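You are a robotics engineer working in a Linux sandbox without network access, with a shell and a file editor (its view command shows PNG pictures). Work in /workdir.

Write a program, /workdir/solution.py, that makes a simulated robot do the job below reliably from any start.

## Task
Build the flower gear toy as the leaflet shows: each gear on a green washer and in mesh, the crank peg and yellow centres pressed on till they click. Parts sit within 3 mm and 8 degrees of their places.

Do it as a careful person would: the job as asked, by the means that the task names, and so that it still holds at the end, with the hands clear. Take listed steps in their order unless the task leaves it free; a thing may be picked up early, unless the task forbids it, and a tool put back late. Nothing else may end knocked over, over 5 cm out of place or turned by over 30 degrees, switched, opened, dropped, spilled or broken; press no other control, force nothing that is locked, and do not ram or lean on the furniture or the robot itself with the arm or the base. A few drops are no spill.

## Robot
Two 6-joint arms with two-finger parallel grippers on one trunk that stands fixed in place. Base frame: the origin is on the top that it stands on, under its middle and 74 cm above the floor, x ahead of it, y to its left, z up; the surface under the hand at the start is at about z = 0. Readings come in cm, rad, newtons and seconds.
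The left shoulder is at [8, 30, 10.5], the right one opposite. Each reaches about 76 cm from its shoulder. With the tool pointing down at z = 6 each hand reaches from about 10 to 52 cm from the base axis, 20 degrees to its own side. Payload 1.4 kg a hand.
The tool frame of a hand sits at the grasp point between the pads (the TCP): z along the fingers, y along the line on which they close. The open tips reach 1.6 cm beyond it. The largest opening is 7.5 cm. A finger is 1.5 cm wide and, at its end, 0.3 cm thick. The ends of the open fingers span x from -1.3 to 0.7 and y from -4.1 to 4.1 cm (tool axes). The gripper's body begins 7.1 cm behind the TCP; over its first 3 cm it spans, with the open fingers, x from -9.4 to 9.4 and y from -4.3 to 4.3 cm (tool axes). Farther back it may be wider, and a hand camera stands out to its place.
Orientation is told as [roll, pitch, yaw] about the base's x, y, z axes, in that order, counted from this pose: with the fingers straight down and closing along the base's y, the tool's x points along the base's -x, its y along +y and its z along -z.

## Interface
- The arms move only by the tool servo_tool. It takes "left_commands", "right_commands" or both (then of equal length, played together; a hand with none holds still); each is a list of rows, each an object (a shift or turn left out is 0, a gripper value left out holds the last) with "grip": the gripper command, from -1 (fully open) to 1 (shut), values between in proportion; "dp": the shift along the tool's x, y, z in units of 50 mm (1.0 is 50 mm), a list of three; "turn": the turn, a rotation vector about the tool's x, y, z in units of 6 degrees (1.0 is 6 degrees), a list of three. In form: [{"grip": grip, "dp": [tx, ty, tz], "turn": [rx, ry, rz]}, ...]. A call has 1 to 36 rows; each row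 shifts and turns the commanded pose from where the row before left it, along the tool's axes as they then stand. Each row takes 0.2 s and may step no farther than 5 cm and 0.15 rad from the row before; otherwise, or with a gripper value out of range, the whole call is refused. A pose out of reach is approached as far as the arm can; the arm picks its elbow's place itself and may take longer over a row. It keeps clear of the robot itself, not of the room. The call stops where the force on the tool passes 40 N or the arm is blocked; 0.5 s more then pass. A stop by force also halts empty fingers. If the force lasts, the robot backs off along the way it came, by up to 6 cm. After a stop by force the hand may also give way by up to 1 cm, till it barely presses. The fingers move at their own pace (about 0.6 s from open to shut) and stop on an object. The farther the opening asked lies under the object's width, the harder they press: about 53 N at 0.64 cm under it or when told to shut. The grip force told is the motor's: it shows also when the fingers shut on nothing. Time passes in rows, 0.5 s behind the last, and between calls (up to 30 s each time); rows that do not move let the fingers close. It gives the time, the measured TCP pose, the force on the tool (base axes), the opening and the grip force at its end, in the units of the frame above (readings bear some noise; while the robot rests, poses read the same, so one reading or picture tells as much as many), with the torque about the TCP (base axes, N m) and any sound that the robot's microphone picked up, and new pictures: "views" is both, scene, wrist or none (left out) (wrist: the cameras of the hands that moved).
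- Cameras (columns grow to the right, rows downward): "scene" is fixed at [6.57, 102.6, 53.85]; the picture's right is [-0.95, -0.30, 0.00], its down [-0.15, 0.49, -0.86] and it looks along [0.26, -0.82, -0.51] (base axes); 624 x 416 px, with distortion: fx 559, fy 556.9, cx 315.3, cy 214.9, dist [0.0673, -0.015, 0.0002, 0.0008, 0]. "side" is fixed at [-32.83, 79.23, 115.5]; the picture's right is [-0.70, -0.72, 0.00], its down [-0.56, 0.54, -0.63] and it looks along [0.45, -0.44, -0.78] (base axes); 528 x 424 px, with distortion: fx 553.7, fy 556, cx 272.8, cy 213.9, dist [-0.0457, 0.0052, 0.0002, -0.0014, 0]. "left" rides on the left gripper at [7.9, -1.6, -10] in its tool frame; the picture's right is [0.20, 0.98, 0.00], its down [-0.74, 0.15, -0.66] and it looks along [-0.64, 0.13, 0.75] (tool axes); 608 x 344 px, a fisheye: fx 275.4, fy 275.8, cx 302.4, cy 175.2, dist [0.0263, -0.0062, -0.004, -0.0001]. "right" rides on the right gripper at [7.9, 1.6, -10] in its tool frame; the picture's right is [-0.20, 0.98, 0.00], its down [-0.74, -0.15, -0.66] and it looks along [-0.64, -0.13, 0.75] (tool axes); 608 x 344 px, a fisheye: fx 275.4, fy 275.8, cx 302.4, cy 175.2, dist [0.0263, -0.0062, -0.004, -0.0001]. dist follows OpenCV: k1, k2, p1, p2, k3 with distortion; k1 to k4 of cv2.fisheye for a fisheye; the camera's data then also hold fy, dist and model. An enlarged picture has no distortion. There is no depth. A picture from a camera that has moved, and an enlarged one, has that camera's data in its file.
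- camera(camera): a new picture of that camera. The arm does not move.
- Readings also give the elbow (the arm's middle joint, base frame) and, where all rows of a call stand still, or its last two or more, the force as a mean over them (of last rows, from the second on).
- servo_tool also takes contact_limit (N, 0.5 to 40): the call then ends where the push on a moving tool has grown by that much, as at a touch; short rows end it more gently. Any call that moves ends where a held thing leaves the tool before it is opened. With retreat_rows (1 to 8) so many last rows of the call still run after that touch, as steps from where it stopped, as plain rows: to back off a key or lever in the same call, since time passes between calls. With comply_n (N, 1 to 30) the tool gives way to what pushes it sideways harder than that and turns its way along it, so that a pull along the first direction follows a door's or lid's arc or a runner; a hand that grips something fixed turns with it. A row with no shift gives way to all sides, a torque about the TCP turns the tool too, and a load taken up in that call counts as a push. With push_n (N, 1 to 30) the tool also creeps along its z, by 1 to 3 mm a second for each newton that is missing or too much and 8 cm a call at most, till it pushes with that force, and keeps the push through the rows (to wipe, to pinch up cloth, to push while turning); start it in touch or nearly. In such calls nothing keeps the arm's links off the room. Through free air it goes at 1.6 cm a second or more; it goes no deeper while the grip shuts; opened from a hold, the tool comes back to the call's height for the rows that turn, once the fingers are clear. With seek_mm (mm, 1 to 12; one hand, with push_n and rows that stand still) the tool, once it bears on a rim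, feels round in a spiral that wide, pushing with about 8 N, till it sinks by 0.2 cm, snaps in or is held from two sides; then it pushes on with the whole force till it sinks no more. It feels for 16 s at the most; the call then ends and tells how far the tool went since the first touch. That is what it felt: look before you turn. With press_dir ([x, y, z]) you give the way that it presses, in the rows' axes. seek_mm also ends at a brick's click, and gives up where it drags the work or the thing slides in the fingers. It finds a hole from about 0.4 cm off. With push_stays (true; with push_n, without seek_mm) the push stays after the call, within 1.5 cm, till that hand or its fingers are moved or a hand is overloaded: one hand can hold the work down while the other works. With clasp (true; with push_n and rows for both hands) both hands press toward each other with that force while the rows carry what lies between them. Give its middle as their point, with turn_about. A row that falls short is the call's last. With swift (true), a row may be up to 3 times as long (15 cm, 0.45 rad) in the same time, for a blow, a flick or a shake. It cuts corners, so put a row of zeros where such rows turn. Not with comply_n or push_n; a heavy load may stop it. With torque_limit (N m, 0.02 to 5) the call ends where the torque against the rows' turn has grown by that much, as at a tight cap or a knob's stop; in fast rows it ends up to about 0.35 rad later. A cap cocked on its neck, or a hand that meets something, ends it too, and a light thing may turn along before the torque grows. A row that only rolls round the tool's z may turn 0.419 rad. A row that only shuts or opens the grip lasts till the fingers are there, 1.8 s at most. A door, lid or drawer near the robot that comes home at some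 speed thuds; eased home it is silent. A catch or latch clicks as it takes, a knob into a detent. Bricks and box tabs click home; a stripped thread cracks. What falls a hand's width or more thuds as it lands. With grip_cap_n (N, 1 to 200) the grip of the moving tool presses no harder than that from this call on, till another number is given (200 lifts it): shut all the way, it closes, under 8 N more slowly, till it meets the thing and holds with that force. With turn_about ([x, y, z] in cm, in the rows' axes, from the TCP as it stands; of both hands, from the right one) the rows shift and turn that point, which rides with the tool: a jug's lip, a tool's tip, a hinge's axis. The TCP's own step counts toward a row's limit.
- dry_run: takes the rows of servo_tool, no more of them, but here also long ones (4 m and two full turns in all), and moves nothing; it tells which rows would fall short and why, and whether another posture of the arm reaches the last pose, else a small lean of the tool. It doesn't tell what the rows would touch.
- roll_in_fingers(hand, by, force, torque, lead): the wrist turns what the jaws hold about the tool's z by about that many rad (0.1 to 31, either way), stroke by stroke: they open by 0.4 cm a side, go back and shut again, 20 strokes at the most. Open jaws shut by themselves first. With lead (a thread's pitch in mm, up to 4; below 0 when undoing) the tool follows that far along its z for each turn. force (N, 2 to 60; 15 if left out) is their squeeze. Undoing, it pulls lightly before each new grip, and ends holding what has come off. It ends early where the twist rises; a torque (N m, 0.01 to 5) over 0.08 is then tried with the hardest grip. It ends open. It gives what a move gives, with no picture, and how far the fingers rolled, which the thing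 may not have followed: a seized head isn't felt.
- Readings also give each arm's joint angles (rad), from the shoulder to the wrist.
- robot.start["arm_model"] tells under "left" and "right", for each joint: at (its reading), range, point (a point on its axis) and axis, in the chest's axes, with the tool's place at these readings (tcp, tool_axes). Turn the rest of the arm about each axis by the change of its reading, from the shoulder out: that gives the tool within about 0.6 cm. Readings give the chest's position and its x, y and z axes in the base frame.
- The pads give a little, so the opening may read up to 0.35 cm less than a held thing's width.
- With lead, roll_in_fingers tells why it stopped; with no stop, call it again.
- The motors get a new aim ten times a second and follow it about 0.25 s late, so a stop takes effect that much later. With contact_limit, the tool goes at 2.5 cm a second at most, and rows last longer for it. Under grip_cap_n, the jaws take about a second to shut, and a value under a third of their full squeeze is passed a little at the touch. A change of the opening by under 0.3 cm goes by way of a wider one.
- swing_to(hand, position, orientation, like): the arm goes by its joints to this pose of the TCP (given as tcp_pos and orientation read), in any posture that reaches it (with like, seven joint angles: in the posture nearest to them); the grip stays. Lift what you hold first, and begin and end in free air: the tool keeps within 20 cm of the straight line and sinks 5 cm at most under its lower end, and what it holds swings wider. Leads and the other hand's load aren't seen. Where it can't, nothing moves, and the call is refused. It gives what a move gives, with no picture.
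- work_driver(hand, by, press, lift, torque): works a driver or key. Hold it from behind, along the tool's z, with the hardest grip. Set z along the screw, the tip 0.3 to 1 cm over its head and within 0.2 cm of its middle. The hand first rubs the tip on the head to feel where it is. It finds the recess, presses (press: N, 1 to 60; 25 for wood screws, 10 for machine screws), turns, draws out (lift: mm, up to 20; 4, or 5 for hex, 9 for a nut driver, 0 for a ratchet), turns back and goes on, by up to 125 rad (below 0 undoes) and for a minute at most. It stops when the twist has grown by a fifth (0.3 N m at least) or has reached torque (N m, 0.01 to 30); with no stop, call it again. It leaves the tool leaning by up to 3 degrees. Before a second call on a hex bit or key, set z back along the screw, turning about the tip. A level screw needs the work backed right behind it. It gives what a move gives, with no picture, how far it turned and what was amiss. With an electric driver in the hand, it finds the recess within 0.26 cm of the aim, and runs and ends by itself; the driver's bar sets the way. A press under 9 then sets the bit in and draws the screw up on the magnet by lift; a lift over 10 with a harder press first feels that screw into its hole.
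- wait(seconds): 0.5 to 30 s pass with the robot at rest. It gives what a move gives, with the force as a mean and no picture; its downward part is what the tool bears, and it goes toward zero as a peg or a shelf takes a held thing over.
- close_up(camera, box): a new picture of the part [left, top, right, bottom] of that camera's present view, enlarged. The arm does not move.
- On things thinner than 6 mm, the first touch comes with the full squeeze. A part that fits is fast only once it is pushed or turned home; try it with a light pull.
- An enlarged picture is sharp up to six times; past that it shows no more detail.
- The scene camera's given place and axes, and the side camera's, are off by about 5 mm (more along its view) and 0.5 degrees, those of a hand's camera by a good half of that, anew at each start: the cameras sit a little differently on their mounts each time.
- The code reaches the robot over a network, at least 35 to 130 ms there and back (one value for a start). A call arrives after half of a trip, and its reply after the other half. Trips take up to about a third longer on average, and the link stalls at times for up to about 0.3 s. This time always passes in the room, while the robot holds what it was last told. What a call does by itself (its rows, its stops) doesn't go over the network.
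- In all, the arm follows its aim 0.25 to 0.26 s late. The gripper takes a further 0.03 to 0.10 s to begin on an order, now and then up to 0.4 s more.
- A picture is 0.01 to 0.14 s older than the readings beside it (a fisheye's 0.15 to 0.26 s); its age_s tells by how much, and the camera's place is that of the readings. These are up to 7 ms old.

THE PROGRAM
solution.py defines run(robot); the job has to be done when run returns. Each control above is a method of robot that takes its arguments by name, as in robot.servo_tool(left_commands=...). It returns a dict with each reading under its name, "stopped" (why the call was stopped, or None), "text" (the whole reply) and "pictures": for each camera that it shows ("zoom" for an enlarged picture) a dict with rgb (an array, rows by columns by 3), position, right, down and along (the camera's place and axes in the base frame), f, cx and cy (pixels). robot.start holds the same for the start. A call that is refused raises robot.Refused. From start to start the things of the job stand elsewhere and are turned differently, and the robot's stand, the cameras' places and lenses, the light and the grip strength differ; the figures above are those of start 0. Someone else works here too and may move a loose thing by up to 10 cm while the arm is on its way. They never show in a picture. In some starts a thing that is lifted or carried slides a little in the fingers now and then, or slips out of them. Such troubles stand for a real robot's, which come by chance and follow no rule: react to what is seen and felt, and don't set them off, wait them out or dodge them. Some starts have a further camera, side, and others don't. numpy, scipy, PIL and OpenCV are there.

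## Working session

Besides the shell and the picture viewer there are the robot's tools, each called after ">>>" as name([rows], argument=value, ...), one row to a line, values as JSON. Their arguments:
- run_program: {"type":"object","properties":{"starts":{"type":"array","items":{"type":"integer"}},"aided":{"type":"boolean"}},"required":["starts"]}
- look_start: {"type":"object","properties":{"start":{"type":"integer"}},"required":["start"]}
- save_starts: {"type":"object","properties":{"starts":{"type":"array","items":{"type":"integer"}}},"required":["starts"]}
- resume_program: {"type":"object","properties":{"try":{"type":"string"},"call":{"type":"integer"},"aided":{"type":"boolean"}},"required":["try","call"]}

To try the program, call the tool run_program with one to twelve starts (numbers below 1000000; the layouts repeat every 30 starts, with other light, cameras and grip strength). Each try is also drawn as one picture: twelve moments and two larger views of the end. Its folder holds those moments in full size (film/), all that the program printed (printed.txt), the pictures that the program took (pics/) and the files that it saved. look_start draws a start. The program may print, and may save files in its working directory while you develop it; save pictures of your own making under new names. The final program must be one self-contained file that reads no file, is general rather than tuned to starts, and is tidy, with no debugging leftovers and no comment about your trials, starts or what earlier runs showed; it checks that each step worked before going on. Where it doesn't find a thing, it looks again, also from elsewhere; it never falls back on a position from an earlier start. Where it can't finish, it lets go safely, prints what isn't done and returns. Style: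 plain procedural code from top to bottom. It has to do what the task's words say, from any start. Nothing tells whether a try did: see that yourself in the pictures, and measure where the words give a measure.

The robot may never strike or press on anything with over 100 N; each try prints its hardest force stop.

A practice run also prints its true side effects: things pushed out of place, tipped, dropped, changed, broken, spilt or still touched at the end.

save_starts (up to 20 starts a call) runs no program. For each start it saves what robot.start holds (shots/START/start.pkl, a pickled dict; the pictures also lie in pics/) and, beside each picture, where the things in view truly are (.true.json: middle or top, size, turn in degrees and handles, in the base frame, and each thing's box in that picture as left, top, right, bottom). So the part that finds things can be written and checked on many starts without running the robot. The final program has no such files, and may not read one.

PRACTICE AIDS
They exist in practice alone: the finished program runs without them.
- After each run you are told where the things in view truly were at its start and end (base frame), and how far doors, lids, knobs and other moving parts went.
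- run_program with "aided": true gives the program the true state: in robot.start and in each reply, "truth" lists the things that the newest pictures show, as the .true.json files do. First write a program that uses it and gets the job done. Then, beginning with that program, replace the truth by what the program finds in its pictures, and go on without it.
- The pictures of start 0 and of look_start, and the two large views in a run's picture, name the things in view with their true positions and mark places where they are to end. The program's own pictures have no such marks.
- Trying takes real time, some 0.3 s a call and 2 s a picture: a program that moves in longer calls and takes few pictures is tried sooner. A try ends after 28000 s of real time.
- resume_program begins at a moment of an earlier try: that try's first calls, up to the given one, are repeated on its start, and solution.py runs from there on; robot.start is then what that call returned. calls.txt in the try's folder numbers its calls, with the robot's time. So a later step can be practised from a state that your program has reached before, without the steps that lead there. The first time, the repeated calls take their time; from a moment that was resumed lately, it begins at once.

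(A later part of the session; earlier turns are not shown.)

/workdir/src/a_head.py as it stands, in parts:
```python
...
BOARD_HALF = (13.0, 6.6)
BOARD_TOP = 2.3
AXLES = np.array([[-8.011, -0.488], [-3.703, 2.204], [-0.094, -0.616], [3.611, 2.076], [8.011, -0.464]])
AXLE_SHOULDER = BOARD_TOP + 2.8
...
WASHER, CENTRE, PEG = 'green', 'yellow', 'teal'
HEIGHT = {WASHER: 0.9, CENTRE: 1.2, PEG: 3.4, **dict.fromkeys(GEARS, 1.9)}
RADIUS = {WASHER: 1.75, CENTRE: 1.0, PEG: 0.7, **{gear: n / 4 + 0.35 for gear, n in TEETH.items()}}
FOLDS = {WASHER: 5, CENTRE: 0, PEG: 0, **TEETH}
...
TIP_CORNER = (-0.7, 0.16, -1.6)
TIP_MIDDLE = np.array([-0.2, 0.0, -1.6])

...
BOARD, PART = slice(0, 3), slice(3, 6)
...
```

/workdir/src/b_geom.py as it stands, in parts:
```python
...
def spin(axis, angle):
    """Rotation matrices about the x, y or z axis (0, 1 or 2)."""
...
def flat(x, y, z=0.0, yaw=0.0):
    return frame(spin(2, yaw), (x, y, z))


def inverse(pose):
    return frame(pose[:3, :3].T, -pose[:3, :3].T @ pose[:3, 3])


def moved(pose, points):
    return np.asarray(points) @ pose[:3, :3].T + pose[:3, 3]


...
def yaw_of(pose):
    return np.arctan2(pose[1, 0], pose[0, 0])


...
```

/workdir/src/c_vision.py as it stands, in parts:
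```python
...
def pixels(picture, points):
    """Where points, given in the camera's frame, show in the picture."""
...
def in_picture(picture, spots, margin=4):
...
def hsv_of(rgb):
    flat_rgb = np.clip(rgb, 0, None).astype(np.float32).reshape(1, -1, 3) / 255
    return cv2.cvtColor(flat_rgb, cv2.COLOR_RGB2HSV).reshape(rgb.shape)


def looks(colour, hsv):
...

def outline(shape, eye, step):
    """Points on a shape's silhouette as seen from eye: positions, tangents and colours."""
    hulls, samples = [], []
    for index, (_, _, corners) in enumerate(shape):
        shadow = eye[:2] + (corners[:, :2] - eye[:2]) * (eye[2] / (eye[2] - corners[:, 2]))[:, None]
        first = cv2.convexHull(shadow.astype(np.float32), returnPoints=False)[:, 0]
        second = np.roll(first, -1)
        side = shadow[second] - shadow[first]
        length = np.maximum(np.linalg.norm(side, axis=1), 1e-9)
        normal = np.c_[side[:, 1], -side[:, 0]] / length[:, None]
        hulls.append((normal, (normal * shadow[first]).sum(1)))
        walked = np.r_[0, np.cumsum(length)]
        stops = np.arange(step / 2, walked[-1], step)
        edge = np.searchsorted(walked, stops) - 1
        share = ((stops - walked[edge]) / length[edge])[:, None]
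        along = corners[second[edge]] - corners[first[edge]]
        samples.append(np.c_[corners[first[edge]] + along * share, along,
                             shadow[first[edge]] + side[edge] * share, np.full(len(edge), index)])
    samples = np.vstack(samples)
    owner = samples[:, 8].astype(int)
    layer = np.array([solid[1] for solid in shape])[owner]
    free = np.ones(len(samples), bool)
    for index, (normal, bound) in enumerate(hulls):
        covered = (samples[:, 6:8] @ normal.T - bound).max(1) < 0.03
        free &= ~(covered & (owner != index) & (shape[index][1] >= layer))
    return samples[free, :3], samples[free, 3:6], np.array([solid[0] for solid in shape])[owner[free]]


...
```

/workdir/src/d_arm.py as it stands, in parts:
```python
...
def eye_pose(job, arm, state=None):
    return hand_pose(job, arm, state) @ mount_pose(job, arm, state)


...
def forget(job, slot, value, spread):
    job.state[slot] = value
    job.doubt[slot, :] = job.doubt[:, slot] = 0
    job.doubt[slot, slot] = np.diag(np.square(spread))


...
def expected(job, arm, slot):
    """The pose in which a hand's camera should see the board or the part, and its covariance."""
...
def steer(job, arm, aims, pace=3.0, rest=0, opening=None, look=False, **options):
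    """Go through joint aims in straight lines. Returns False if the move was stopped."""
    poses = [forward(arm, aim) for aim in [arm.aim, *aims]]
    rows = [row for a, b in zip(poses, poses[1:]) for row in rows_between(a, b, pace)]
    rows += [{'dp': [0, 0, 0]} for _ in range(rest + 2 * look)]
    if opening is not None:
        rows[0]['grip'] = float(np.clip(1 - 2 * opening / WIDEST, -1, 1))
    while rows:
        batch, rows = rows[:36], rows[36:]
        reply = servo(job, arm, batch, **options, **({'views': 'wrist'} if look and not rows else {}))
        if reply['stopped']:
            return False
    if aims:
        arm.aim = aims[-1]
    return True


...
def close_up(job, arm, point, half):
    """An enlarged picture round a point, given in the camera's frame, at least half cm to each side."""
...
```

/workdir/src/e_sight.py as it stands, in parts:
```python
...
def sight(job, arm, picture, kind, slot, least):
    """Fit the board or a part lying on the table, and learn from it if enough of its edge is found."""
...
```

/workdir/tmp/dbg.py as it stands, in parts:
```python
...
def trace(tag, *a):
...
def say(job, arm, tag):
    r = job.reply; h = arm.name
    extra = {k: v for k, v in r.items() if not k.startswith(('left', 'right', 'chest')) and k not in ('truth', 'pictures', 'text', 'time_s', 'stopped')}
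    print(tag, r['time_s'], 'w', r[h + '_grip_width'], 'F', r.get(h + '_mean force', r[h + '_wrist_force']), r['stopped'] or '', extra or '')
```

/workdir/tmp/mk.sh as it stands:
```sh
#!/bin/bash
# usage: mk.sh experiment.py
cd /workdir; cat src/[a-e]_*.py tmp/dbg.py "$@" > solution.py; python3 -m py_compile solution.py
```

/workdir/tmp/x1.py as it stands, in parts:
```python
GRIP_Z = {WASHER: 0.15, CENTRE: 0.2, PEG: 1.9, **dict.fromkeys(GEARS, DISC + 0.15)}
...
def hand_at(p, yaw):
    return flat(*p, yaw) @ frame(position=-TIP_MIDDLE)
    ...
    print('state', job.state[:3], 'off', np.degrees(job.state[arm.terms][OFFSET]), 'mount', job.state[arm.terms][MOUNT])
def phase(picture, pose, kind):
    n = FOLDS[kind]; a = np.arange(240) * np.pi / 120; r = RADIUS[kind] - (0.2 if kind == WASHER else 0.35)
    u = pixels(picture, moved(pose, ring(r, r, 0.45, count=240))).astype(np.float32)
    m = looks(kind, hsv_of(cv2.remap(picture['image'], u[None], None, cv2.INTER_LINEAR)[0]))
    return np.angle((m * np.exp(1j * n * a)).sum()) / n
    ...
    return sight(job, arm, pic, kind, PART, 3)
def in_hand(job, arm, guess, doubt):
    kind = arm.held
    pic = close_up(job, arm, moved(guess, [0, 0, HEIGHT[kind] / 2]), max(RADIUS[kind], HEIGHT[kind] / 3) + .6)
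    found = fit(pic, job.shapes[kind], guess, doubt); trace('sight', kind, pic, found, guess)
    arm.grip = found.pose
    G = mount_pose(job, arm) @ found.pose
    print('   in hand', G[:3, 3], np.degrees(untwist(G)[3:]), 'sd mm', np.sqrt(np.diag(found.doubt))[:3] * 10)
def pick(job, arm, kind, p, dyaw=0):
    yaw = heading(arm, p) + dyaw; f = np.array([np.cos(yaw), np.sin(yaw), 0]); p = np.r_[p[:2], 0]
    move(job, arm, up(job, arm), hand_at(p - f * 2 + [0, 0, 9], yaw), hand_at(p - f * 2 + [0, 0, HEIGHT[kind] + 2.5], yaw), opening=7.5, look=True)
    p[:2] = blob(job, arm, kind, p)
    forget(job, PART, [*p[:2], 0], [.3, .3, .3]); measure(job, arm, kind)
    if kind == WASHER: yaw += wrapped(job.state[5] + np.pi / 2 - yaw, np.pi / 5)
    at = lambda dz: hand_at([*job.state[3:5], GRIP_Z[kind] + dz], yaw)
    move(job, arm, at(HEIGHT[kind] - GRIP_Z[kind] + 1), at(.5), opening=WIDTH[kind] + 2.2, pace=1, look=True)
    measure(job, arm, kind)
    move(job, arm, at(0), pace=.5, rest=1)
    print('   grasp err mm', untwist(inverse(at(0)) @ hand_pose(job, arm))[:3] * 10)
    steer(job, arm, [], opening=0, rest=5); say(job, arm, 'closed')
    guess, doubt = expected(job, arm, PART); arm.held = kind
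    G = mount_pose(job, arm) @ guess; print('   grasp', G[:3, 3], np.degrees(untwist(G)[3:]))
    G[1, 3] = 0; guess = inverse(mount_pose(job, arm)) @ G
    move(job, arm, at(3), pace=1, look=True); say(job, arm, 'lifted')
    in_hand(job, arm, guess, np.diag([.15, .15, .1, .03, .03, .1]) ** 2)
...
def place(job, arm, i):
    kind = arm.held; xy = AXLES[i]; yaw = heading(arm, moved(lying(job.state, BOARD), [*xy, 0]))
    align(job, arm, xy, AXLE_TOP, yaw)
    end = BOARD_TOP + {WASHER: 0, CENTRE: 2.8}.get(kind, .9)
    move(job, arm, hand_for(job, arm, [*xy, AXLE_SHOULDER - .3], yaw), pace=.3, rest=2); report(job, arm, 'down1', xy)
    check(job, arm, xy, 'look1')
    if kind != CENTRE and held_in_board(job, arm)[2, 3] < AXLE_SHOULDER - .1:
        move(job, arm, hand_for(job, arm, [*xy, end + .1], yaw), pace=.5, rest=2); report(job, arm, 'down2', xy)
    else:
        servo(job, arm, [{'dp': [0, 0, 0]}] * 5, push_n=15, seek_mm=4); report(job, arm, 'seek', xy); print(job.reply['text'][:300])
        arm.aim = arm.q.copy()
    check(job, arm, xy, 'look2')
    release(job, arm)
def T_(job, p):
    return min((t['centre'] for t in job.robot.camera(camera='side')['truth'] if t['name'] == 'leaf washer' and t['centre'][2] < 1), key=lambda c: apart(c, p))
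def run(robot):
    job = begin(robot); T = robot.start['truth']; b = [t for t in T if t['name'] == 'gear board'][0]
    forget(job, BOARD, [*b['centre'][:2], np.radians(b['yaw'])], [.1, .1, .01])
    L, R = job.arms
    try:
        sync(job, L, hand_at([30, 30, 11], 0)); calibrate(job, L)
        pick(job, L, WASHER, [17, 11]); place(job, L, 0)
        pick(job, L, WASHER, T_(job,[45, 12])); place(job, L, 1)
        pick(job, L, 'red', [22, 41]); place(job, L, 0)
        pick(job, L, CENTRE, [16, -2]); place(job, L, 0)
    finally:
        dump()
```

```bash
cd /workdir; python3 - <<'EOF'
s=open('src/a_head.py').read()
s=s.replace("BOARD_TOP = 2.3\n","BOARD_TOP = 2.36\n").replace("TIP_MIDDLE = np.array([-0.2, 0.0, -1.6])","TIP_MIDDLE = np.array([0.0, 0.0, -1.6])")
open('src/a_head.py','w').write(s)
s=open('src/c_vision.py').read()
s=s.replace("""def outline(shape, eye, step):""",'''def sampled(picture, points):
    """The colours (HSV) at a grid of points in the camera's frame; black where they are out of view."""
    spots = pixels(picture, points)
    colours = cv2.remap(picture['image'], spots.astype(np.float32), None, cv2.INTER_LINEAR)
    return hsv_of(colours * (in_picture(picture, spots, 1) & (points[..., 2] > 0))[..., None])


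def grid(xs, ys, z):
    return np.stack([*np.meshgrid(xs, ys), np.full((len(ys), len(xs)), z)], -1)


def shadow_of(corners, eye, z=0.0):
    return eye[:2] + (corners[:, :2] - eye[:2]) * ((eye[2] - z) / (eye[2] - corners[:, 2]))[:, None]


def locate(picture, shape, pose, slack, turns, cell=0.05):
    """Slide and turn a part's silhouette over the picture near a pose: the best pose and its score, up to 1."""
    corners = np.vstack([solid[2] for solid in shape])
    eye, level = inverse(pose)[:3, 3], np.median(corners[:, 2])
    half = int((np.abs(shadow_of(corners, eye, level)).max() + 0.7) / cell)
    steps = np.arange(-half - int(slack / cell), half + int(slack / cell) + 1) * cell
    hsv = sampled(picture, moved(pose, grid(steps, steps, level)))
    evidence = np.where(looks(shape[0][0], hsv), 1, np.where(looks('dark', hsv), 0, -1)).astype(np.float32)
    best = (-1, pose)
    for turn in turns:
        mask = np.zeros((2 * half + 1,) * 2, np.uint8)
        for _, _, solid in shape:
            shadow = shadow_of(solid @ spin(2, turn).T, eye, level) / cell + half
            cv2.fillConvexPoly(mask, cv2.convexHull(np.round(shadow * 16).astype(np.int32)), 1, shift=4)
        rim = cv2.getStructuringElement(cv2.MORPH_ELLIPSE, (2 * int(0.4 / cell) + 1,) * 2)
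        template = 2.0 * mask - cv2.dilate(mask, rim) - 0.8 * cv2.erode(mask, rim)
        scores = cv2.matchTemplate(evidence, (template / np.abs(template).sum()).astype(np.float32), cv2.TM_CCORR)
        _, score, _, spot = cv2.minMaxLoc(scores)
        if score > best[0]:
            best = (score, pose @ flat(*(np.array(spot) - int(slack / cell)) * cell, 0, turn))
    return best[1], best[0]


def outline(shape, eye, step):''')
s=s.replace("shadow = eye[:2] + (corners[:, :2] - eye[:2]) * (eye[2] / (eye[2] - corners[:, 2]))[:, None]","shadow = shadow_of(corners, eye)")
open('src/c_vision.py','w').write(s)
s=open('tmp/x1.py').read()
a=s.index('def phase');b=s.index('def in_hand')
s=s[:a]+'''def turns_of(kind): return np.arange(8) * np.pi / 4 / FOLDS[kind] if FOLDS[kind] else [0]
def blob(job, arm, kind, p):
    E = eye_pose(job, arm)
    pose, score = locate(arm.picture, job.shapes[kind], inverse(E) @ flat(*p[:2]), 10, turns_of(kind), .1)
    print('   locate', score, (E @ pose)[:2, 3]); return E @ pose
def measure(job, arm, kind):
    guess, _ = expected(job, arm, PART)
    pic = close_up(job, arm, moved(guess, [0, 0, HEIGHT[kind] / 2]), max(RADIUS[kind], HEIGHT[kind] / 3) + 1)
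    return sight(job, arm, pic, kind, PART, 3)
'''+s[b:]
s=s.replace("""    p[:2] = blob(job, arm, kind, p)
    forget(job, PART, [*p[:2], 0], [.3, .3, .3]); measure(job, arm, kind)""","""    P = blob(job, arm, kind, p)
    forget(job, PART, [*P[:2, 3], yaw_of(P)], [.15, .15, .08]); measure(job, arm, kind)""")
s=s.replace("steer(job, arm, [], opening=0, rest=5); say(job, arm, 'closed')","steer(job, arm, [], opening=0, rest=7, grip_cap_n=25); say(job, arm, 'closed'); assert arm.opening > 1")
s=s.replace("at = lambda dz: hand_at([*job.state[3:5], GRIP_Z[kind] + dz], yaw)","at = lambda dz: hand_at([*job.state[3:5], GRIP_Z[kind] + dz], yaw) @ flat(-.15 if kind == WASHER else .1, 0)")
s=s.replace("pick(job, L, WASHER, T_(job,[45, 12]))","pick(job, L, WASHER, T_(job,[45, 12]), -1.2)").replace("[22, 41])","[22, 41], .5)")
s=s.replace("; print(job.reply['text'][:300])","")
open('tmp/x1.py','w').write(s)
s=open('src/d_arm.py').read()
s=s.replace("""        if reply['stopped']:
            return False""","""        if reply['stopped']:
            trace('stopped', reply['stopped'])
            return False""")
open('src/d_arm.py','w').write(s)
EOF
tmp/mk.sh tmp/x1.py
```

```text
(no output)
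```

>>> run_program(starts=[9], aided=true)

```text
start 9: the program ran to its end; ended at 182 s after 97 calls; force stops 0; side effects: none; picture: runs/013_start9/film.png
truly, at the start (base frame, cm): gear board middle [32.0, 6.0, 2.9], turned -90.0 degrees; leaf washer middle [17.3, 10.9, 0.5], turned 120.0 degrees; petal gear middle [22.3, 41.2, 1.0], turned 146.0 degrees; leaf washer middle [29.9, -19.8, 0.5], turned 112.0 degrees; petal gear middle [7.0, 11.1, 1.0], turned -15.0 degrees; leaf washer middle [43.0, -17.6, 0.5], turned 119.0 degrees; petal gear middle [44.1, -2.9, 1.0], turned 96.0 degrees; leaf washer middle [45.4, 11.7, 0.5], turned 138.0 degrees; petal gear middle [13.8, 22.7, 1.0], turned 151.0 degrees; leaf washer middle [20.2, -22.2, 0.5], turned 121.0 degrees; petal gear middle [39.7, 29.2, 1.0], turned -26.0 degrees; flower centre middle [15.7, -2.3, 0.6], turned 35.0 degrees; flower centre middle [23.4, -10.3, 0.6], turned 24.0 degrees; flower centre middle [38.7, -11.9, 0.6], turned -23.0 degrees; flower centre middle [31.0, -28.0, 0.6], turned -70.0 degrees; crank peg middle [16.1, 3.5, 1.7], turned -6.0 degrees
truly, at the end (base frame, cm): gear board middle [32.0, 6.0, 2.9], turned -90.0 degrees; leaf washer middle [31.5, 14.1, 2.8], turned 131.0 degrees; petal gear middle [31.5, 14.0, 4.2], turned 49.0 degrees; leaf washer middle [29.9, -19.8, 0.5], turned 112.0 degrees; petal gear middle [7.0, 11.1, 1.0], turned -15.0 degrees; leaf washer middle [43.0, -17.6, 0.5], turned 119.0 degrees; petal gear middle [44.1, -2.9, 1.0], turned 96.0 degrees; leaf washer middle [34.1, 9.7, 2.8], turned -161.0 degrees; petal gear middle [13.8, 22.7, 1.0], turned 151.0 degrees; leaf washer middle [20.2, -22.2, 0.5], turned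 121.0 degrees; petal gear middle [39.7, 29.2, 1.0], turned -26.0 degrees; flower centre middle [26.4, 14.8, 3.2], turned -3.0 degrees; flower centre middle [23.4, -10.3, 0.6], turned 24.0 degrees; flower centre middle [38.7, -11.9, 0.6], turned -23.0 degrees; flower centre middle [31.0, -28.0, 0.6], turned -70.0 degrees; crank peg middle [16.1, 3.5, 1.7], turned -6.0 degrees
ed 145.1 w 1.85 F [0.31, 0.61, -1.55]  
  #44 sight yellow len 5.4 share 0.67 noise 1.40 d [ 1.49 -0.49 -0.99] [0.96 0.19 4.8 ]
   in hand [ 0.02  0.13 -2.24] [ 0.94  0.52 79.71] sd mm [0.12 0.26 0.32]
  #45 sight board len 101.2 share 0.87 noise 0.20 d [ 1.04 -0.56 -0.76] [-0.12 -0.1  -0.1 ]
  #46 sight yellow len 4.1 share 0.50 noise 0.80 d [-0.59 -0.    0.01] [ 1.17  0.79 -0.1 ]
   in hand [ 0.01  0.07 -2.24] [ 1.38  2.   79.62] sd mm [0.09 0.21 0.22]
over err mm [ 1.97 -1.72] z 6.07 tilt 1.3 148.8 w 1.85 F [-0.05, -0.21, 1.16]  
  #47 sight board len 101.4 share 0.87 noise 0.20 d [-0.66  0.64  0.32] [ 0.18  0.13 -0.08]
align err mm [ 0.07 -2.43] z 5.68 tilt 0.5 150.6 w 1.85 F [2.07, -1.14, 0.64]  
  #48 sight board len 101.6 share 0.87 noise 0.20 d [-0.26  0.28  0.16] [0.06 0.02 0.09]
align err mm [-0.2  -2.75] z 5.78 tilt 0.5 152.1 w 1.85 F [-0.14, -0.03, -1.67]  
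  #49 sight board len 101.4 share 0.87 noise 0.20 d [-0.52  0.51 -0.03] [0.02 0.02 0.13]
align err mm [ 0.24 -1.8 ] z 5.85 tilt 0.3 153.6 w 1.85 F [-1.0, 0.46, -1.77]  
down1 err mm [ 0.51 -1.01] z 5.30 tilt 0.1 156.5 w 1.84 F [0.11, -0.17, 6.05]  
  #50 sight board len 101.4 share 0.86 noise 0.20 d [ 0.58 -0.36 -0.19] [-0.01  0.01 -0.1 ]
look1 err mm [-0.01 -0.8 ] z 5.32 tilt 0.1 157.6 w 1.84 F [0.24, -0.44, 5.71]  
  #51 sight yellow len 4.2 share 0.52 noise 0.75 d [ 0.05 -0.02  0.28] [ 0.03 -0.76  0.21]
   in hand [ 0.01  0.08 -2.21] [ 1.91  1.37 79.8 ] sd mm [0.08 0.22 0.23]
look1+ err mm [-0.04 -0.76] z 5.35 tilt 0.8 157.6 w 1.84 F [0.24, -0.44, 5.71]  
seek err mm [-0.21 -1.71] z 5.16 tilt 3.5 175.1 w 1.83 F [-0.66, 0.61, 9.95]  {'the left tool went since the first touch': [-0.04, 0.01, -0.14]}
  #52 sight board len 100.3 share 0.85 noise 0.20 d [ 1.81 -0.44  0.08] [-0.04 -0.32 -0.1 ]
look2 err mm [-1.17 -1.69] z 5.19 tilt 3.8 176.2 w 1.83 F [1.06, -0.05, 10.91]  
  #53 sight yellow len 3.6 share 0.44 noise 0.51 d [0.02 0.37 1.4 ] [-1.17 -0.68 -0.9 ]
   in hand [-0.02  0.09 -2.07] [ 1.41  0.   78.91] sd mm [0.09 0.15 0.16]
look2+ err mm [-1.35 -1.93] z 5.33 tilt 3.4 176.2 w 1.83 F [1.06, -0.05, 10.91]  
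opened 178.3 w 3.21 F [0.62, 0.37, 2.51]  
  #54 sight board len 85.6 share 0.74 noise 0.20 d [-1.02  1.19 -0.07] [0.1  0.05 0.08]
   truth [('gear board', array([-0. ,  0.1,  2.9]), 0), ('leaf washer', array([-8.1 , -0.42,  2.8 ]), 0), ('petal gear', array([-8.  , -0.42,  4.2 ]), 0), ('leaf washer', array([-3.71,  2.19,  2.8 ]), 0), ('flower centre', array([-8.79, -5.52,  3.2 ]), 90)]
```

```bash
cd /workdir; grep -v 'sight board' runs/013_start9/printed.txt | cut -c1-190
```

```text
  #1 tips [-21.93   6.52 -33.13   8.53]
tips ok True
  #3 tips [ 0.37 -1.86  1.16 -1.39]
tips ok True
state [31.99  5.99 -1.57] off [ 0.26  0.12 -0.41  0.73  0.28  0.73] mount [ 0.41 -0.2   0.3   0.    0.01  0.01]
   locate 0.7699242830276489 [17.3 10.6]
  #5 sight green len 7.5 share 0.59 noise 0.84 d [0.36 0.1  0.51] [-0.23  0.11  2.88]
  #6 sight green len 7.1 share 0.56 noise 1.22 d [ 0.48 -0.55 -0.13] [-0.17  0.1  -0.01]
   grasp err mm [ 0.42 -0.3   0.96]
closed 24.2 w 3.21 F [0.79, -0.86, 2.46]  
   grasp [ 0.03  0.1  -1.86] [ 0.1  -0.08 89.95]
lifted 26.1 w 3.21 F [0.26, -0.57, -0.93]  
  #7 sight green len 3.9 share 0.31 noise 0.91 d [-0.5  -0.5   0.02] [ 0.63 -0.54  0.08]
   in hand [ 0.08 -0.05 -1.86] [ 1.02 -0.   90.03] sd mm [0.06 0.21 0.27]
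  #9 sight green len 4.4 share 0.34 noise 0.73 d [ 0.1  -0.06  0.27] [-1.46 -0.54  0.68]
   in hand [ 0.1  -0.04 -1.84] [ 0.36 -1.56 90.66] sd mm [0.06 0.17 0.22]
over err mm [-0.86 -0.07] z 6.15 tilt 1.6 29.2 w 3.21 F [0.74, -0.81, 1.1]  
align err mm [-1.96 -0.22] z 5.72 tilt 0.7 31.1 w 3.21 F [-2.8, 1.24, -1.02]  
align err mm [-0.82 -0.39] z 5.89 tilt 0.4 32.8 w 3.21 F [1.14, -0.23, -0.79]  
align err mm [0.53 0.15] z 6.00 tilt 0.1 34.3 w 3.21 F [1.09, -0.27, -0.35]  
down1 err mm [-0.35  0.57] z 4.75 tilt 0.4 37.2 w 3.21 F [0.98, -0.38, 1.28]  
look1 err mm [-0.22  0.05] z 4.70 tilt 0.3 38.2 w 3.21 F [0.94, -0.05, 1.09]  
  #14 sight green len 4.8 share 0.38 noise 0.95 d [ 0.   -0.12 -0.2 ] [-0.09 -0.06  0.03]
   in hand [ 0.12 -0.04 -1.88] [ 0.28 -1.72 90.69] sd mm [0.06 0.18 0.23]
look1+ err mm [-0.16  0.16] z 4.68 tilt 0.3 38.2 w 3.21 F [0.94, -0.05, 1.09]  
down2 err mm [-0.62  0.34] z 2.42 tilt 0.5 40.9 w 3.2 F [0.91, -0.59, 1.13]  
look2 err mm [-0.67  0.2 ] z 2.44 tilt 0.5 41.9 w 3.2 F [0.38, -0.36, 1.17]  
  #16 sight green len 1.0 share 0.08 noise 0.73 d [ 0.02  0.17 -0.09] [-0.31  0.51  1.51]
   in hand [ 0.1  -0.04 -1.88] [-0.38 -1.57 92.2 ] sd mm [0.09 0.39 0.73]
look2+ err mm [-0.78  0.07] z 2.43 tilt 0.4 41.9 w 3.2 F [0.38, -0.36, 1.17]  
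opened 44.1 w 4.37 F [0.46, -0.26, 0.64]  
   truth [('gear board', array([-0.02,  0.06,  2.9 ]), 0), ('leaf washer', array([-8.12, -0.47,  2.8 ]), 0)]
   locate 0.7844920754432678 [45.4 11.6]
  #18 sight green len 9.1 share 0.72 noise 0.50 d [ 1.08 -0.42  0.83] [-0.14 -0.06  2.51]
  #19 sight green len 6.1 share 0.48 noise 0.92 d [ 0.37 -0.03 -0.65] [ 0.14  0.04 -0.03]
   grasp err mm [ 0.51 -0.18  0.91]
closed 59.5 w 3.21 F [0.14, 0.44, 2.23]  
   grasp [ 0.11 -0.13 -1.84] [ -0.32   0.56 161.91]
lifted 61.5 w 3.21 F [-1.34, 0.37, -1.73]  
  #20 sight green len 4.4 share 0.35 noise 1.30 d [-1.06  0.08 -0.83] [-0.98 -0.17  0.59]
   in hand [ 0.21 -0.04 -1.93] [ -0.3   -0.87 162.5 ] sd mm [0.18 0.1  0.24]
  #22 sight green len 4.5 share 0.35 noise 0.96 d [0.39 0.16 0.85] [-0.39  0.17  0.32]
   in hand [ 0.16 -0.05 -1.84] [ -0.64  -1.39 162.81] sd mm [0.18 0.1  0.25]
over err mm [ 1.84 -1.43] z 6.17 tilt 0.1 65.3 w 3.21 F [0.96, -0.87, 1.18]  
align err mm [0.04 0.24] z 5.97 tilt 0.1 67.2 w 3.21 F [0.14, -0.31, 1.3]  
down1 err mm [-0.24 -0.06] z 4.80 tilt 0.1 69.3 w 3.21 F [0.96, -0.78, 0.98]  
look1 err mm [-0.3  0.1] z 4.80 tilt 0.1 70.3 w 3.21 F [0.8, -0.77, 0.59]  
  #25 sight green len 4.2 share 0.33 noise 0.84 d [-0.01 -0.1  -0.03] [-0.76 -0.    0.3 ]
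   in hand [ 0.17 -0.04 -1.84] [ -0.79  -2.48 163.1 ] sd mm [0.17 0.09 0.24]
look1+ err mm [-0.35  0.19] z 4.80 tilt 0.8 70.3 w 3.21 F [0.8, -0.77, 0.59]  
down2 err mm [-0.23 -0.16] z 2.31 tilt 0.4 72.9 w 3.21 F [-0.18, -0.34, 1.52]  
look2 err mm [-0.49  0.18] z 2.31 tilt 0.4 73.9 w 3.21 F [-0.59, -0.61, 1.85]  
  #27 sight green len 1.5 share 0.12 noise 1.26 d [ 0.03 -0.18 -0.21] [-1.33 -0.4   0.54]
   in hand [ 0.17 -0.02 -1.86] [ -0.53  -4.47 163.62] sd mm [0.35 0.13 0.47]
look2+ err mm [-0.62  0.31] z 2.29 tilt 1.8 73.9 w 3.21 F [-0.59, -0.61, 1.85]  
opened 76.1 w 4.34 F [0.14, -0.75, 2.06]  
   truth [('gear board', array([0.  , 0.08, 2.9 ]), 0), ('leaf washer', array([-8.1 , -0.43,  2.8 ]), 0), ('leaf washer', array([-3.7 ,  2.18,  2.8 ]), 0)]
   locate 0.8249750733375549 [21.9 41.3]
  #29 sight red len 20.2 share 0.61 noise 1.14 d [-0.68 -0.64  1.27] [ 0.18  0.27 -0.57]
  #30 sight red len 14.6 share 0.44 noise 1.21 d [1.28 0.03 0.5 ] [0.06 0.13 0.18]
   grasp err mm [-1.07  1.28  0.34]
closed 91.8 w 3.27 F [-0.38, 0.6, 4.09]  
   grasp [-0.01 -0.2  -2.53] [ -0.25  -0.39 -37.06]
lifted 93.7 w 3.27 F [-0.65, 0.01, -1.56]  
  #31 sight red len 16.5 share 0.50 noise 1.27 d [ 3.86 -4.56  0.44] [0.25 0.81 0.6 ]
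   in hand [ 0.02 -0.6  -2.48] [  0.25   0.32 -36.46] sd mm [0.1  0.09 0.18]
  #33 sight red len 16.6 share 0.50 noise 1.14 d [-0.1  -0.03  0.14] [ 0.03 -0.13 -0.  ]
   in hand [ 0.01 -0.59 -2.47] [  0.23   0.19 -36.47] sd mm [0.09 0.08 0.16]
over err mm [ 2.48 -3.39] z 6.32 tilt 0.7 98.4 w 3.27 F [0.11, -0.44, 1.0]  
align err mm [-1.13  0.35] z 6.02 tilt 0.1 100.3 w 3.27 F [-0.59, -0.05, 0.49]  
align err mm [-0.49  1.7 ] z 5.89 tilt 0.2 101.8 w 3.27 F [0.18, 0.1, 0.19]  
align err mm [0.29 0.83] z 6.01 tilt 0.3 103.2 w 3.27 F [1.66, -0.34, -0.71]  
down1 err mm [0.55 0.09] z 5.29 tilt 0.4 106.0 w 3.27 F [0.28, -0.35, 6.18]  
look1 err mm [0.7  0.54] z 5.35 tilt 0.5 107.0 w 3.27 F [0.2, -0.18, 5.74]  
  #38 sight red len 16.2 share 0.49 noise 1.11 d [ 0.04  0.03 -0.03] [0.09 0.03 0.02]
   in hand [ 0.02 -0.59 -2.47] [  0.33   0.2  -36.45] sd mm [0.09 0.08 0.16]
look1+ err mm [0.72 0.59] z 5.34 tilt 0.5 107.0 w 3.27 F [0.2, -0.18, 5.74]  
seek err mm [1.09 1.65] z 5.26 tilt 0.8 124.7 w 3.27 F [-0.02, -0.02, 9.61]  {'the left tool went since the first touch': [0.05, -0.02, -0.03]}
look2 err mm [0.49 0.66] z 5.28 tilt 0.9 125.7 w 3.27 F [1.82, -0.66, 10.26]  
  #40 sight red len 15.6 share 0.47 noise 1.19 d [-0.06 -0.15  0.19] [-0.52  0.11 -0.16]
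   in hand [ 0.01 -0.6  -2.45] [ -0.14   0.46 -36.61] sd mm [0.09 0.08 0.17]
look2+ err mm [0.49 0.5 ] z 5.30 tilt 1.2 125.7 w 3.27 F [1.82, -0.66, 10.26]  
opened 128.2 w 3.32 F [0.72, -0.02, -0.03]  
   truth [('gear board', array([-0.01,  0.1 ,  2.9 ]), 0), ('leaf washer', array([-8.11, -0.4 ,  2.8 ]), 0), ('petal gear', array([-8.01, -0.4 ,  4.2 ]), 0), ('leaf washer', array([-3.71,  2
   locate 0.8074711561203003 [15.8 -2.7]
  #42 sight yellow len 6.3 share 0.78 noise 1.07 d [ 0.99 -0.41 -1.08] [0.22 0.03 3.28]
  #43 sight yellow len 6.2 share 0.78 noise 0.67 d [-2.34  0.45 -0.32] [ 0.14  0.17 -0.84]
   grasp err mm [-0.25 -0.07  3.33]
closed 143.0 w 1.85 F [0.66, 0.24, 4.22]  
   grasp [-0.07  0.11 -2.14] [ 0.25 -0.27 74.91]
lifted 145.1 w 1.85 F [0.31, 0.61, -1.55]  
  #44 sight yellow len 5.4 share 0.67 noise 1.40 d [ 1.49 -0.49 -0.99] [0.96 0.19 4.8 ]
   in hand [ 0.02  0.13 -2.24] [ 0.94  0.52 79.71] sd mm [0.12 0.26 0.32]
  #46 sight yellow len 4.1 share 0.50 noise 0.80 d [-0.59 -0.    0.01] [ 1.17  0.79 -0.1 ]
   in hand [ 0.01  0.07 -2.24] [ 1.38  2.   79.62] sd mm [0.09 0.21 0.22]
over err mm [ 1.97 -1.72] z 6.07 tilt 1.3 148.8 w 1.85 F [-0.05, -0.21, 1.16]  
align err mm [ 0.07 -2.43] z 5.68 tilt 0.5 150.6 w 1.85 F [2.07, -1.14, 0.64]  
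align err mm [-0.2  -2.75] z 5.78 tilt 0.5 152.1 w 1.85 F [-0.14, -0.03, -1.67]  
align err mm [ 0.24 -1.8 ] z 5.85 tilt 0.3 153.6 w 1.85 F [-1.0, 0.46, -1.77]  
down1 err mm [ 0.51 -1.01] z 5.30 tilt 0.1 156.5 w 1.84 F [0.11, -0.17, 6.05]  
look1 err mm [-0.01 -0.8 ] z 5.32 tilt 0.1 157.6 w 1.84 F [0.24, -0.44, 5.71]  
  #51 sight yellow len 4.2 share 0.52 noise 0.75 d [ 0.05 -0.02  0.28] [ 0.03 -0.76  0.21]
   in hand [ 0.01  0.08 -2.21] [ 1.91  1.37 79.8 ] sd mm [0.08 0.22 0.23]
look1+ err mm [-0.04 -0.76] z 5.35 tilt 0.8 157.6 w 1.84 F [0.24, -0.44, 5.71]  
seek err mm [-0.21 -1.71] z 5.16 tilt 3.5 175.1 w 1.83 F [-0.66, 0.61, 9.95]  {'the left tool went since the first touch': [-0.04, 0.01, -0.14]}
look2 err mm [-1.17 -1.69] z 5.19 tilt 3.8 176.2 w 1.83 F [1.06, -0.05, 10.91]  
  #53 sight yellow len 3.6 share 0.44 noise 0.51 d [0.02 0.37 1.4 ] [-1.17 -0.68 -0.9 ]
   in hand [-0.02  0.09 -2.07] [ 1.41  0.   78.91] sd mm [0.09 0.15 0.16]
look2+ err mm [-1.35 -1.93] z 5.33 tilt 3.4 176.2 w 1.83 F [1.06, -0.05, 10.91]  
opened 178.3 w 3.21 F [0.62, 0.37, 2.51]  
   truth [('gear board', array([-0. ,  0.1,  2.9]), 0), ('leaf washer', array([-8.1 , -0.42,  2.8 ]), 0), ('petal gear', array([-8.  , -0.42,  4.2 ]), 0), ('leaf washer', array([-3.71,  2.19
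```

```bash
cd /workdir; python3 tmp/tr.py 013 7 14 19 30 38 43 44 51 53
```

```text
(no output)
```

View /workdir/tmp/a.png

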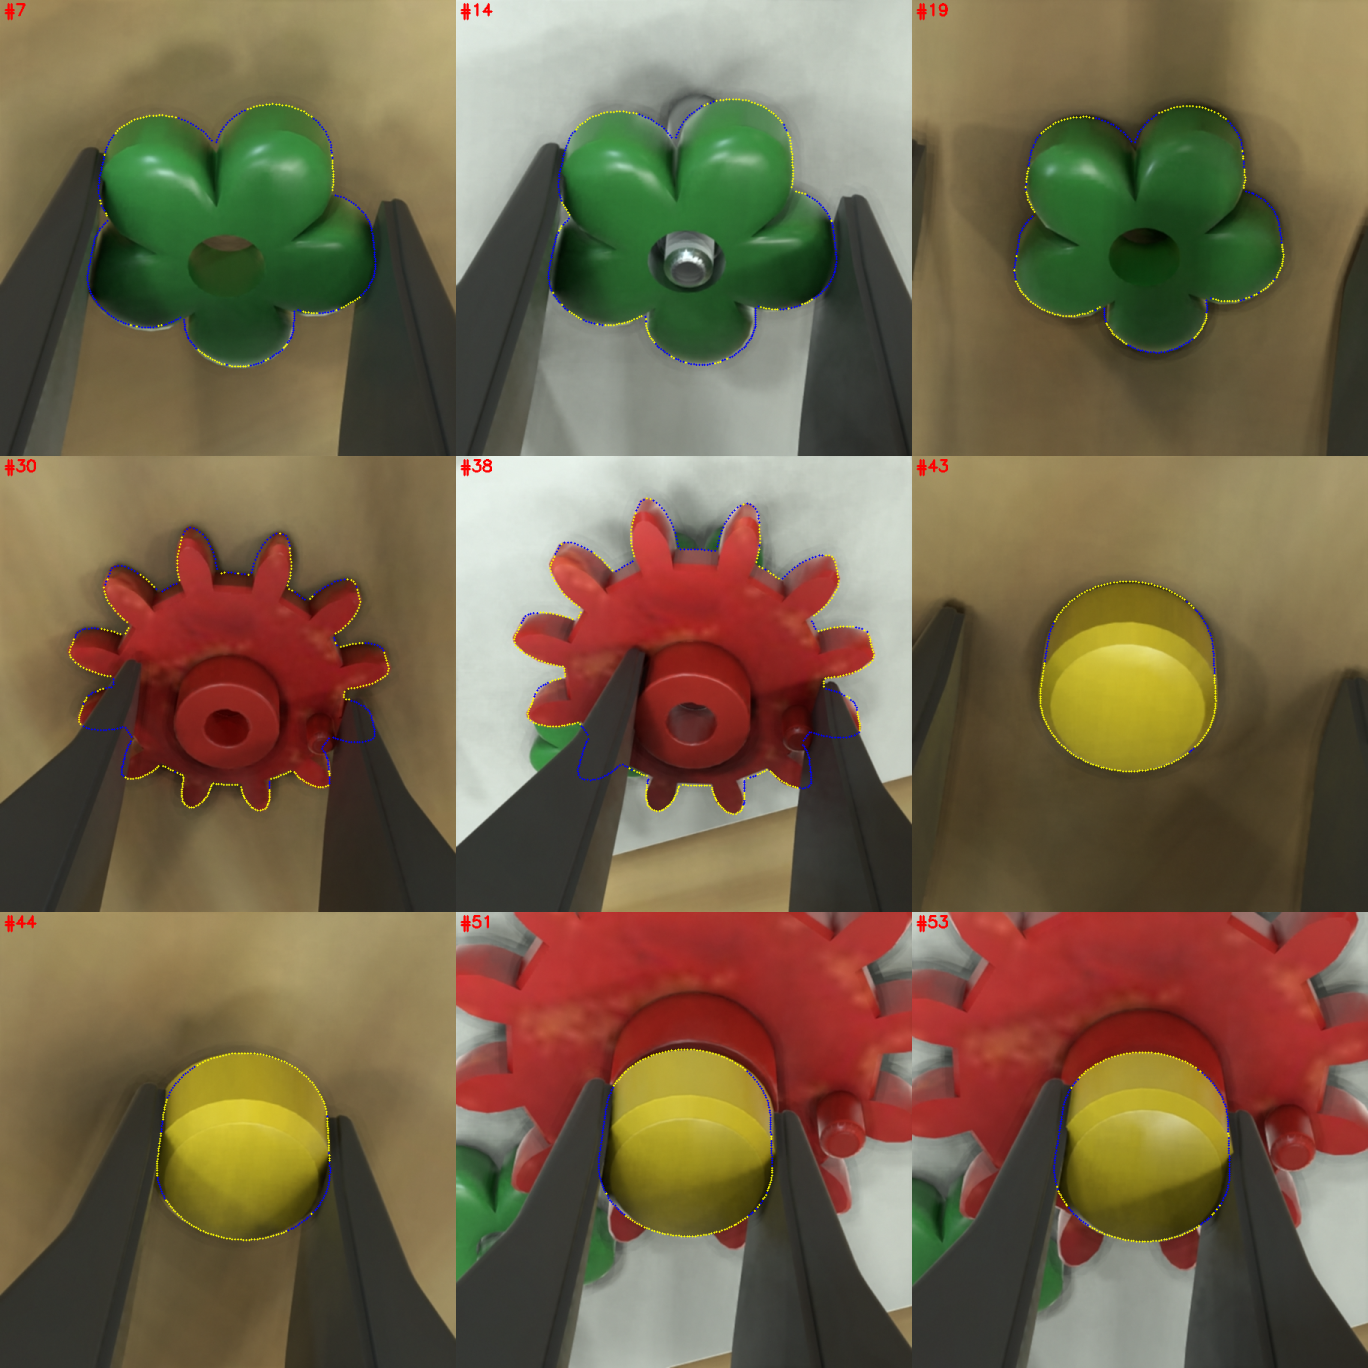

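```bash
cd /workdir; tail -14 runs/013_start9/calls.txt; cat > solution.py <<'EOF'
import time
def run(robot):
    print([k for k in robot.start], time.time())
    def say(r,tag):
        extra = {k: v for k, v in r.items() if not k.startswith(('left', 'right', 'chest')) and k not in ('truth', 'pictures', 'text', 'time_s', 'stopped')}
        print(tag,r['time_s'],r['left_tcp_pos'],r['left_orientation'],r['left_grip_width'],r.get('left_mean force',r['left_wrist_force']),r['stopped'],extra,'%.1f'%(time.time()%1000))
    Z={'dp':[0,0,0]}
    for i in range(7):
        r=robot.servo_tool(left_commands=[{'dp':[0,0,.05]}]*2+[Z]*2);say(r,'push')
        if 'heard' in r: print(r['text'][-300:])
    z=robot.close_up(camera='left',box=[240,90,350,200]);print('%.1f'%(time.time()%1000))
    print([t for t in z['truth'] if t['centre'][2]>2])
    r=robot.servo_tool(left_commands=[{'dp':[0,0,-.1]}]*7+[Z]*2);say(r,'back')
    r=robot.servo_tool(left_commands=[{'grip':0}]+[Z]*4,views='wrist');say(r,'open')
    r=robot.servo_tool(left_commands=[{'dp':[0,0,-.2]}]*3+[Z]*2,views='wrist');say(r,'up')
    print([t for t in r['truth'] if t['centre'][2]>2])
    r=robot.wait(seconds=10);say(r,'wait')
    r=robot.camera(camera='left');print('%.1f'%(time.time()%1000))
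EOF
```

```text
84 149.2 s close_up
85 150.6 s servo_tool
86 152.1 s servo_tool
87 153.6 s servo_tool
88 156.5 s servo_tool
89 157.6 s servo_tool
90 158.0 s close_up
91 175.1 s servo_tool
92 176.2 s servo_tool
93 176.5 s close_up
94 178.3 s servo_tool
95 179.3 s servo_tool
96 180.2 s swing_to
97 182.0 s servo_tool
```

>>> resume_program(try="013_start9", call=89, aided=true)

```text
start 9: the program ran to its end; ended at 184 s after 13 calls; force stops 0; side effects: none; picture: runs/014_start9/film.png
truly, at the start (base frame, cm): gear board middle [32.0, 6.0, 2.9], turned -90.0 degrees; leaf washer middle [17.3, 10.9, 0.5], turned 120.0 degrees; petal gear middle [22.3, 41.2, 1.0], turned 146.0 degrees; leaf washer middle [29.9, -19.8, 0.5], turned 112.0 degrees; petal gear middle [7.0, 11.1, 1.0], turned -15.0 degrees; leaf washer middle [43.0, -17.6, 0.5], turned 119.0 degrees; petal gear middle [44.1, -2.9, 1.0], turned 96.0 degrees; leaf washer middle [45.4, 11.7, 0.5], turned 138.0 degrees; petal gear middle [13.8, 22.7, 1.0], turned 151.0 degrees; leaf washer middle [20.2, -22.2, 0.5], turned 121.0 degrees; petal gear middle [39.7, 29.2, 1.0], turned -26.0 degrees; flower centre middle [15.7, -2.3, 0.6], turned 35.0 degrees; flower centre middle [23.4, -10.3, 0.6], turned 24.0 degrees; flower centre middle [38.7, -11.9, 0.6], turned -23.0 degrees; flower centre middle [31.0, -28.0, 0.6], turned -70.0 degrees; crank peg middle [16.1, 3.5, 1.7], turned -6.0 degrees
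truly, at the end (base frame, cm): gear board middle [32.0, 6.0, 2.9], turned -90.0 degrees; leaf washer middle [31.5, 14.1, 2.8], turned 129.0 degrees; petal gear middle [31.5, 14.0, 4.2], turned 54.0 degrees; leaf washer middle [29.9, -19.8, 0.5], turned 112.0 degrees; petal gear middle [7.0, 11.1, 1.0], turned -15.0 degrees; leaf washer middle [43.0, -17.6, 0.5], turned 119.0 degrees; petal gear middle [44.1, -2.9, 1.0], turned 96.0 degrees; leaf washer middle [34.1, 9.7, 2.8], turned -161.0 degrees; petal gear middle [13.8, 22.7, 1.0], turned 151.0 degrees; leaf washer middle [20.2, -22.2, 0.5], turned 121.0 degrees; petal gear middle [39.7, 29.2, 1.0], turned -26.0 degrees; flower centre middle [20.0, 15.7, 0.6], turned 69.0 degrees; flower centre middle [23.4, -10.3, 0.6], turned 24.0 degrees; flower centre middle [38.7, -11.9, 0.6], turned -23.0 degrees; flower centre middle [31.0, -28.0, 0.6], turned -70.0 degrees; crank peg middle [16.1, 3.5, 1.7], turned -6.0 degrees
n', 'right_wrist_force', 'right_mean force', 'right_torque', 'right_grip_width', 'right_finger_force', 'right_joint angles', 'right_elbow', "left joints allow a turn about the tool's z of", 'chest position', 'chest axes', 'truth', 'pictures', 'arm_model'] 1797886124.477682
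push 159.1 [31.39, 13.84, 7.29] [0.002, -0.046, -0.572] 1.79 [1.7, -2.09, 11.51] None {} 126.5
push 160.5 [31.37, 13.86, 7.24] [0.002, -0.047, -0.573] 1.79 [1.62, -1.52, 13.5] None {} 128.8
push 161.9 [31.35, 13.89, 7.19] [0.002, -0.051, -0.573] 1.79 [0.72, -1.78, 16.6] None {} 130.9
push 163.3 [31.31, 13.92, 7.14] [0.002, -0.052, -0.571] 1.79 [0.42, -1.49, 19.1] None {} 132.9
push 164.7 [31.3, 13.93, 6.62] [0.001, -0.054, -0.571] 1.79 [-1.35, 0.12, 15.91] None {} 135.0
push 166.1 [31.27, 13.94, 6.58] [0.001, -0.054, -0.571] 1.79 [-0.35, 0.28, 19.84] None {} 137.2
push 167.5 [31.27, 13.95, 6.51] [0.002, -0.056, -0.571] 1.79 [0.14, -0.51, 23.59] None {} 139.9
142.0
[{'name': 'gear board', 'centre': [32.0, 6.0, 2.9], 'size': [26.0, 13.2, 5.8], 'yaw': -90.0, 'tilt': 0, 'foot_top_z': [0.0, 5.8]}, {'name': 'leaf washer', 'centre': [31.5, 14.1, 2.7], 'size': [3.3, 3.4, 0.9], 'yaw': 129.0, 'tilt': 0, 'foot_top_z': [2.3, 3.2]}, {'name': 'petal gear', 'centre': [31.5, 14.0, 4.1], 'size': [6.7, 6.7, 1.9], 'yaw': 54.0, 'tilt': 0, 'foot_top_z': [3.2, 5.1]}, {'name': 'leaf washer', 'centre': [34.1, 9.7, 2.8], 'size': [3.3, 3.4, 0.9], 'yaw': -161.0, 'tilt': 0, 'foot_top_z': [2.3, 3.2]}, {'name': 'flower centre', 'centre': [30.8, 14.4, 6.1], 'size': [2.0, 2.0, 1.2], 'yaw': 79.0, 'tilt': 17, 'foot_top_z': [5.2, 7.1]}]
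back 170.1 [31.23, 14.01, 6.69] [0.002, -0.042, -0.571] 1.79 [-3.54, 2.18, 1.03] None {} 146.4
open 171.8 [31.25, 13.95, 6.71] [0.002, -0.044, -0.572] 3.8 [-1.36, 0.64, 0.81] None {} 150.3
up 173.5 [31.23, 14.07, 8.77] [0.002, -0.024, -0.572] 3.8 [-1.12, 0.21, -1.29] None {} 152.7
[{'name': 'gear board', 'centre': [32.0, 6.0, 2.9], 'size': [26.0, 13.2, 5.8], 'yaw': -90.0, 'tilt': 0, 'foot_top_z': [0.0, 5.8]}, {'name': 'leaf washer', 'centre': [31.5, 14.1, 2.8], 'size': [3.3, 3.4, 0.9], 'yaw': 129.0, 'tilt': 0, 'foot_top_z': [2.3, 3.2]}, {'name': 'petal gear', 'centre': [31.5, 14.0, 4.2], 'size': [6.7, 6.7, 1.9], 'yaw': 54.0, 'tilt': 0, 'foot_top_z': [3.2, 5.1]}, {'name': 'leaf washer', 'centre': [34.1, 9.7, 2.8], 'size': [3.3, 3.4, 0.9], 'yaw': -161.0, 'tilt': 0, 'foot_top_z': [2.3, 3.2]}]
wait 184.1 [31.26, 14.02, 8.82] [0.002, -0.026, -0.572] 3.8 [-0.47, 0.15, -0.81] None {} 157.6
159.5
```

```bash
cd /workdir; cat runs/014*/printed.txt | cut -c1-600
```

```text
['stopped', 'text', 'time_s', 'left_tcp_pos', 'left_orientation', 'left_wrist_force', 'left_mean force', 'left_torque', 'left_grip_width', 'left_finger_force', 'left_joint angles', 'left_elbow', 'right_tcp_pos', 'right_orientation', 'right_wrist_force', 'right_mean force', 'right_torque', 'right_grip_width', 'right_finger_force', 'right_joint angles', 'right_elbow', "left joints allow a turn about the tool's z of", 'chest position', 'chest axes', 'truth', 'pictures', 'arm_model'] 1797886124.477682
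push 159.1 [31.39, 13.84, 7.29] [0.002, -0.046, -0.572] 1.79 [1.7, -2.09, 11.51] None {} 126.5
push 160.5 [31.37, 13.86, 7.24] [0.002, -0.047, -0.573] 1.79 [1.62, -1.52, 13.5] None {} 128.8
push 161.9 [31.35, 13.89, 7.19] [0.002, -0.051, -0.573] 1.79 [0.72, -1.78, 16.6] None {} 130.9
push 163.3 [31.31, 13.92, 7.14] [0.002, -0.052, -0.571] 1.79 [0.42, -1.49, 19.1] None {} 132.9
push 164.7 [31.3, 13.93, 6.62] [0.001, -0.054, -0.571] 1.79 [-1.35, 0.12, 15.91] None {} 135.0
push 166.1 [31.27, 13.94, 6.58] [0.001, -0.054, -0.571] 1.79 [-0.35, 0.28, 19.84] None {} 137.2
push 167.5 [31.27, 13.95, 6.51] [0.002, -0.056, -0.571] 1.79 [0.14, -0.51, 23.59] None {} 139.9
142.0
[{'name': 'gear board', 'centre': [32.0, 6.0, 2.9], 'size': [26.0, 13.2, 5.8], 'yaw': -90.0, 'tilt': 0, 'foot_top_z': [0.0, 5.8]}, {'name': 'leaf washer', 'centre': [31.5, 14.1, 2.7], 'size': [3.3, 3.4, 0.9], 'yaw': 129.0, 'tilt': 0, 'foot_top_z': [2.3, 3.2]}, {'name': 'petal gear', 'centre': [31.5, 14.0, 4.1], 'size': [6.7, 6.7, 1.9], 'yaw': 54.0, 'tilt': 0, 'foot_top_z': [3.2, 5.1]}, {'name': 'leaf washer', 'centre': [34.1, 9.7, 2.8], 'size': [3.3, 3.4, 0.9], 'yaw': -161.0, 'tilt': 0, 'foot_top_z': [2.3, 3.2]}, {'name': 'flower centre', 'centre': [30.8, 14.4, 6.1], 'size': [2.0, 2.0, 1.2], '
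back 170.1 [31.23, 14.01, 6.69] [0.002, -0.042, -0.571] 1.79 [-3.54, 2.18, 1.03] None {} 146.4
open 171.8 [31.25, 13.95, 6.71] [0.002, -0.044, -0.572] 3.8 [-1.36, 0.64, 0.81] None {} 150.3
up 173.5 [31.23, 14.07, 8.77] [0.002, -0.024, -0.572] 3.8 [-1.12, 0.21, -1.29] None {} 152.7
[{'name': 'gear board', 'centre': [32.0, 6.0, 2.9], 'size': [26.0, 13.2, 5.8], 'yaw': -90.0, 'tilt': 0, 'foot_top_z': [0.0, 5.8]}, {'name': 'leaf washer', 'centre': [31.5, 14.1, 2.8], 'size': [3.3, 3.4, 0.9], 'yaw': 129.0, 'tilt': 0, 'foot_top_z': [2.3, 3.2]}, {'name': 'petal gear', 'centre': [31.5, 14.0, 4.2], 'size': [6.7, 6.7, 1.9], 'yaw': 54.0, 'tilt': 0, 'foot_top_z': [3.2, 5.1]}, {'name': 'leaf washer', 'centre': [34.1, 9.7, 2.8], 'size': [3.3, 3.4, 0.9], 'yaw': -161.0, 'tilt': 0, 'foot_top_z': [2.3, 3.2]}]
wait 184.1 [31.26, 14.02, 8.82] [0.002, -0.026, -0.572] 3.8 [-0.47, 0.15, -0.81] None {} 157.6
159.5
```

```bash
cd /workdir; cat > solution.py <<'EOF'
import time
def run(robot):
    def say(r,tag):
        z=robot.close_up(camera='left',box=[240,90,350,200])
        print(tag,r['time_s'],r['left_tcp_pos'],r['left_grip_width'],r['left_finger_force'],r.get('left_mean force',r['left_wrist_force']),r.get('heard'),[(t['centre'],t['tilt']) for t in z['truth'] if t['centre'][2]>5])
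    Z={'dp':[0,0,0]}
    say(robot.start,'start')
    for i in range(5):
        r=robot.servo_tool(left_commands=[{'dp':[0,0,.05]}]*2+[Z]*2);say(r,'push')
EOF
```

```text
(no output)
```

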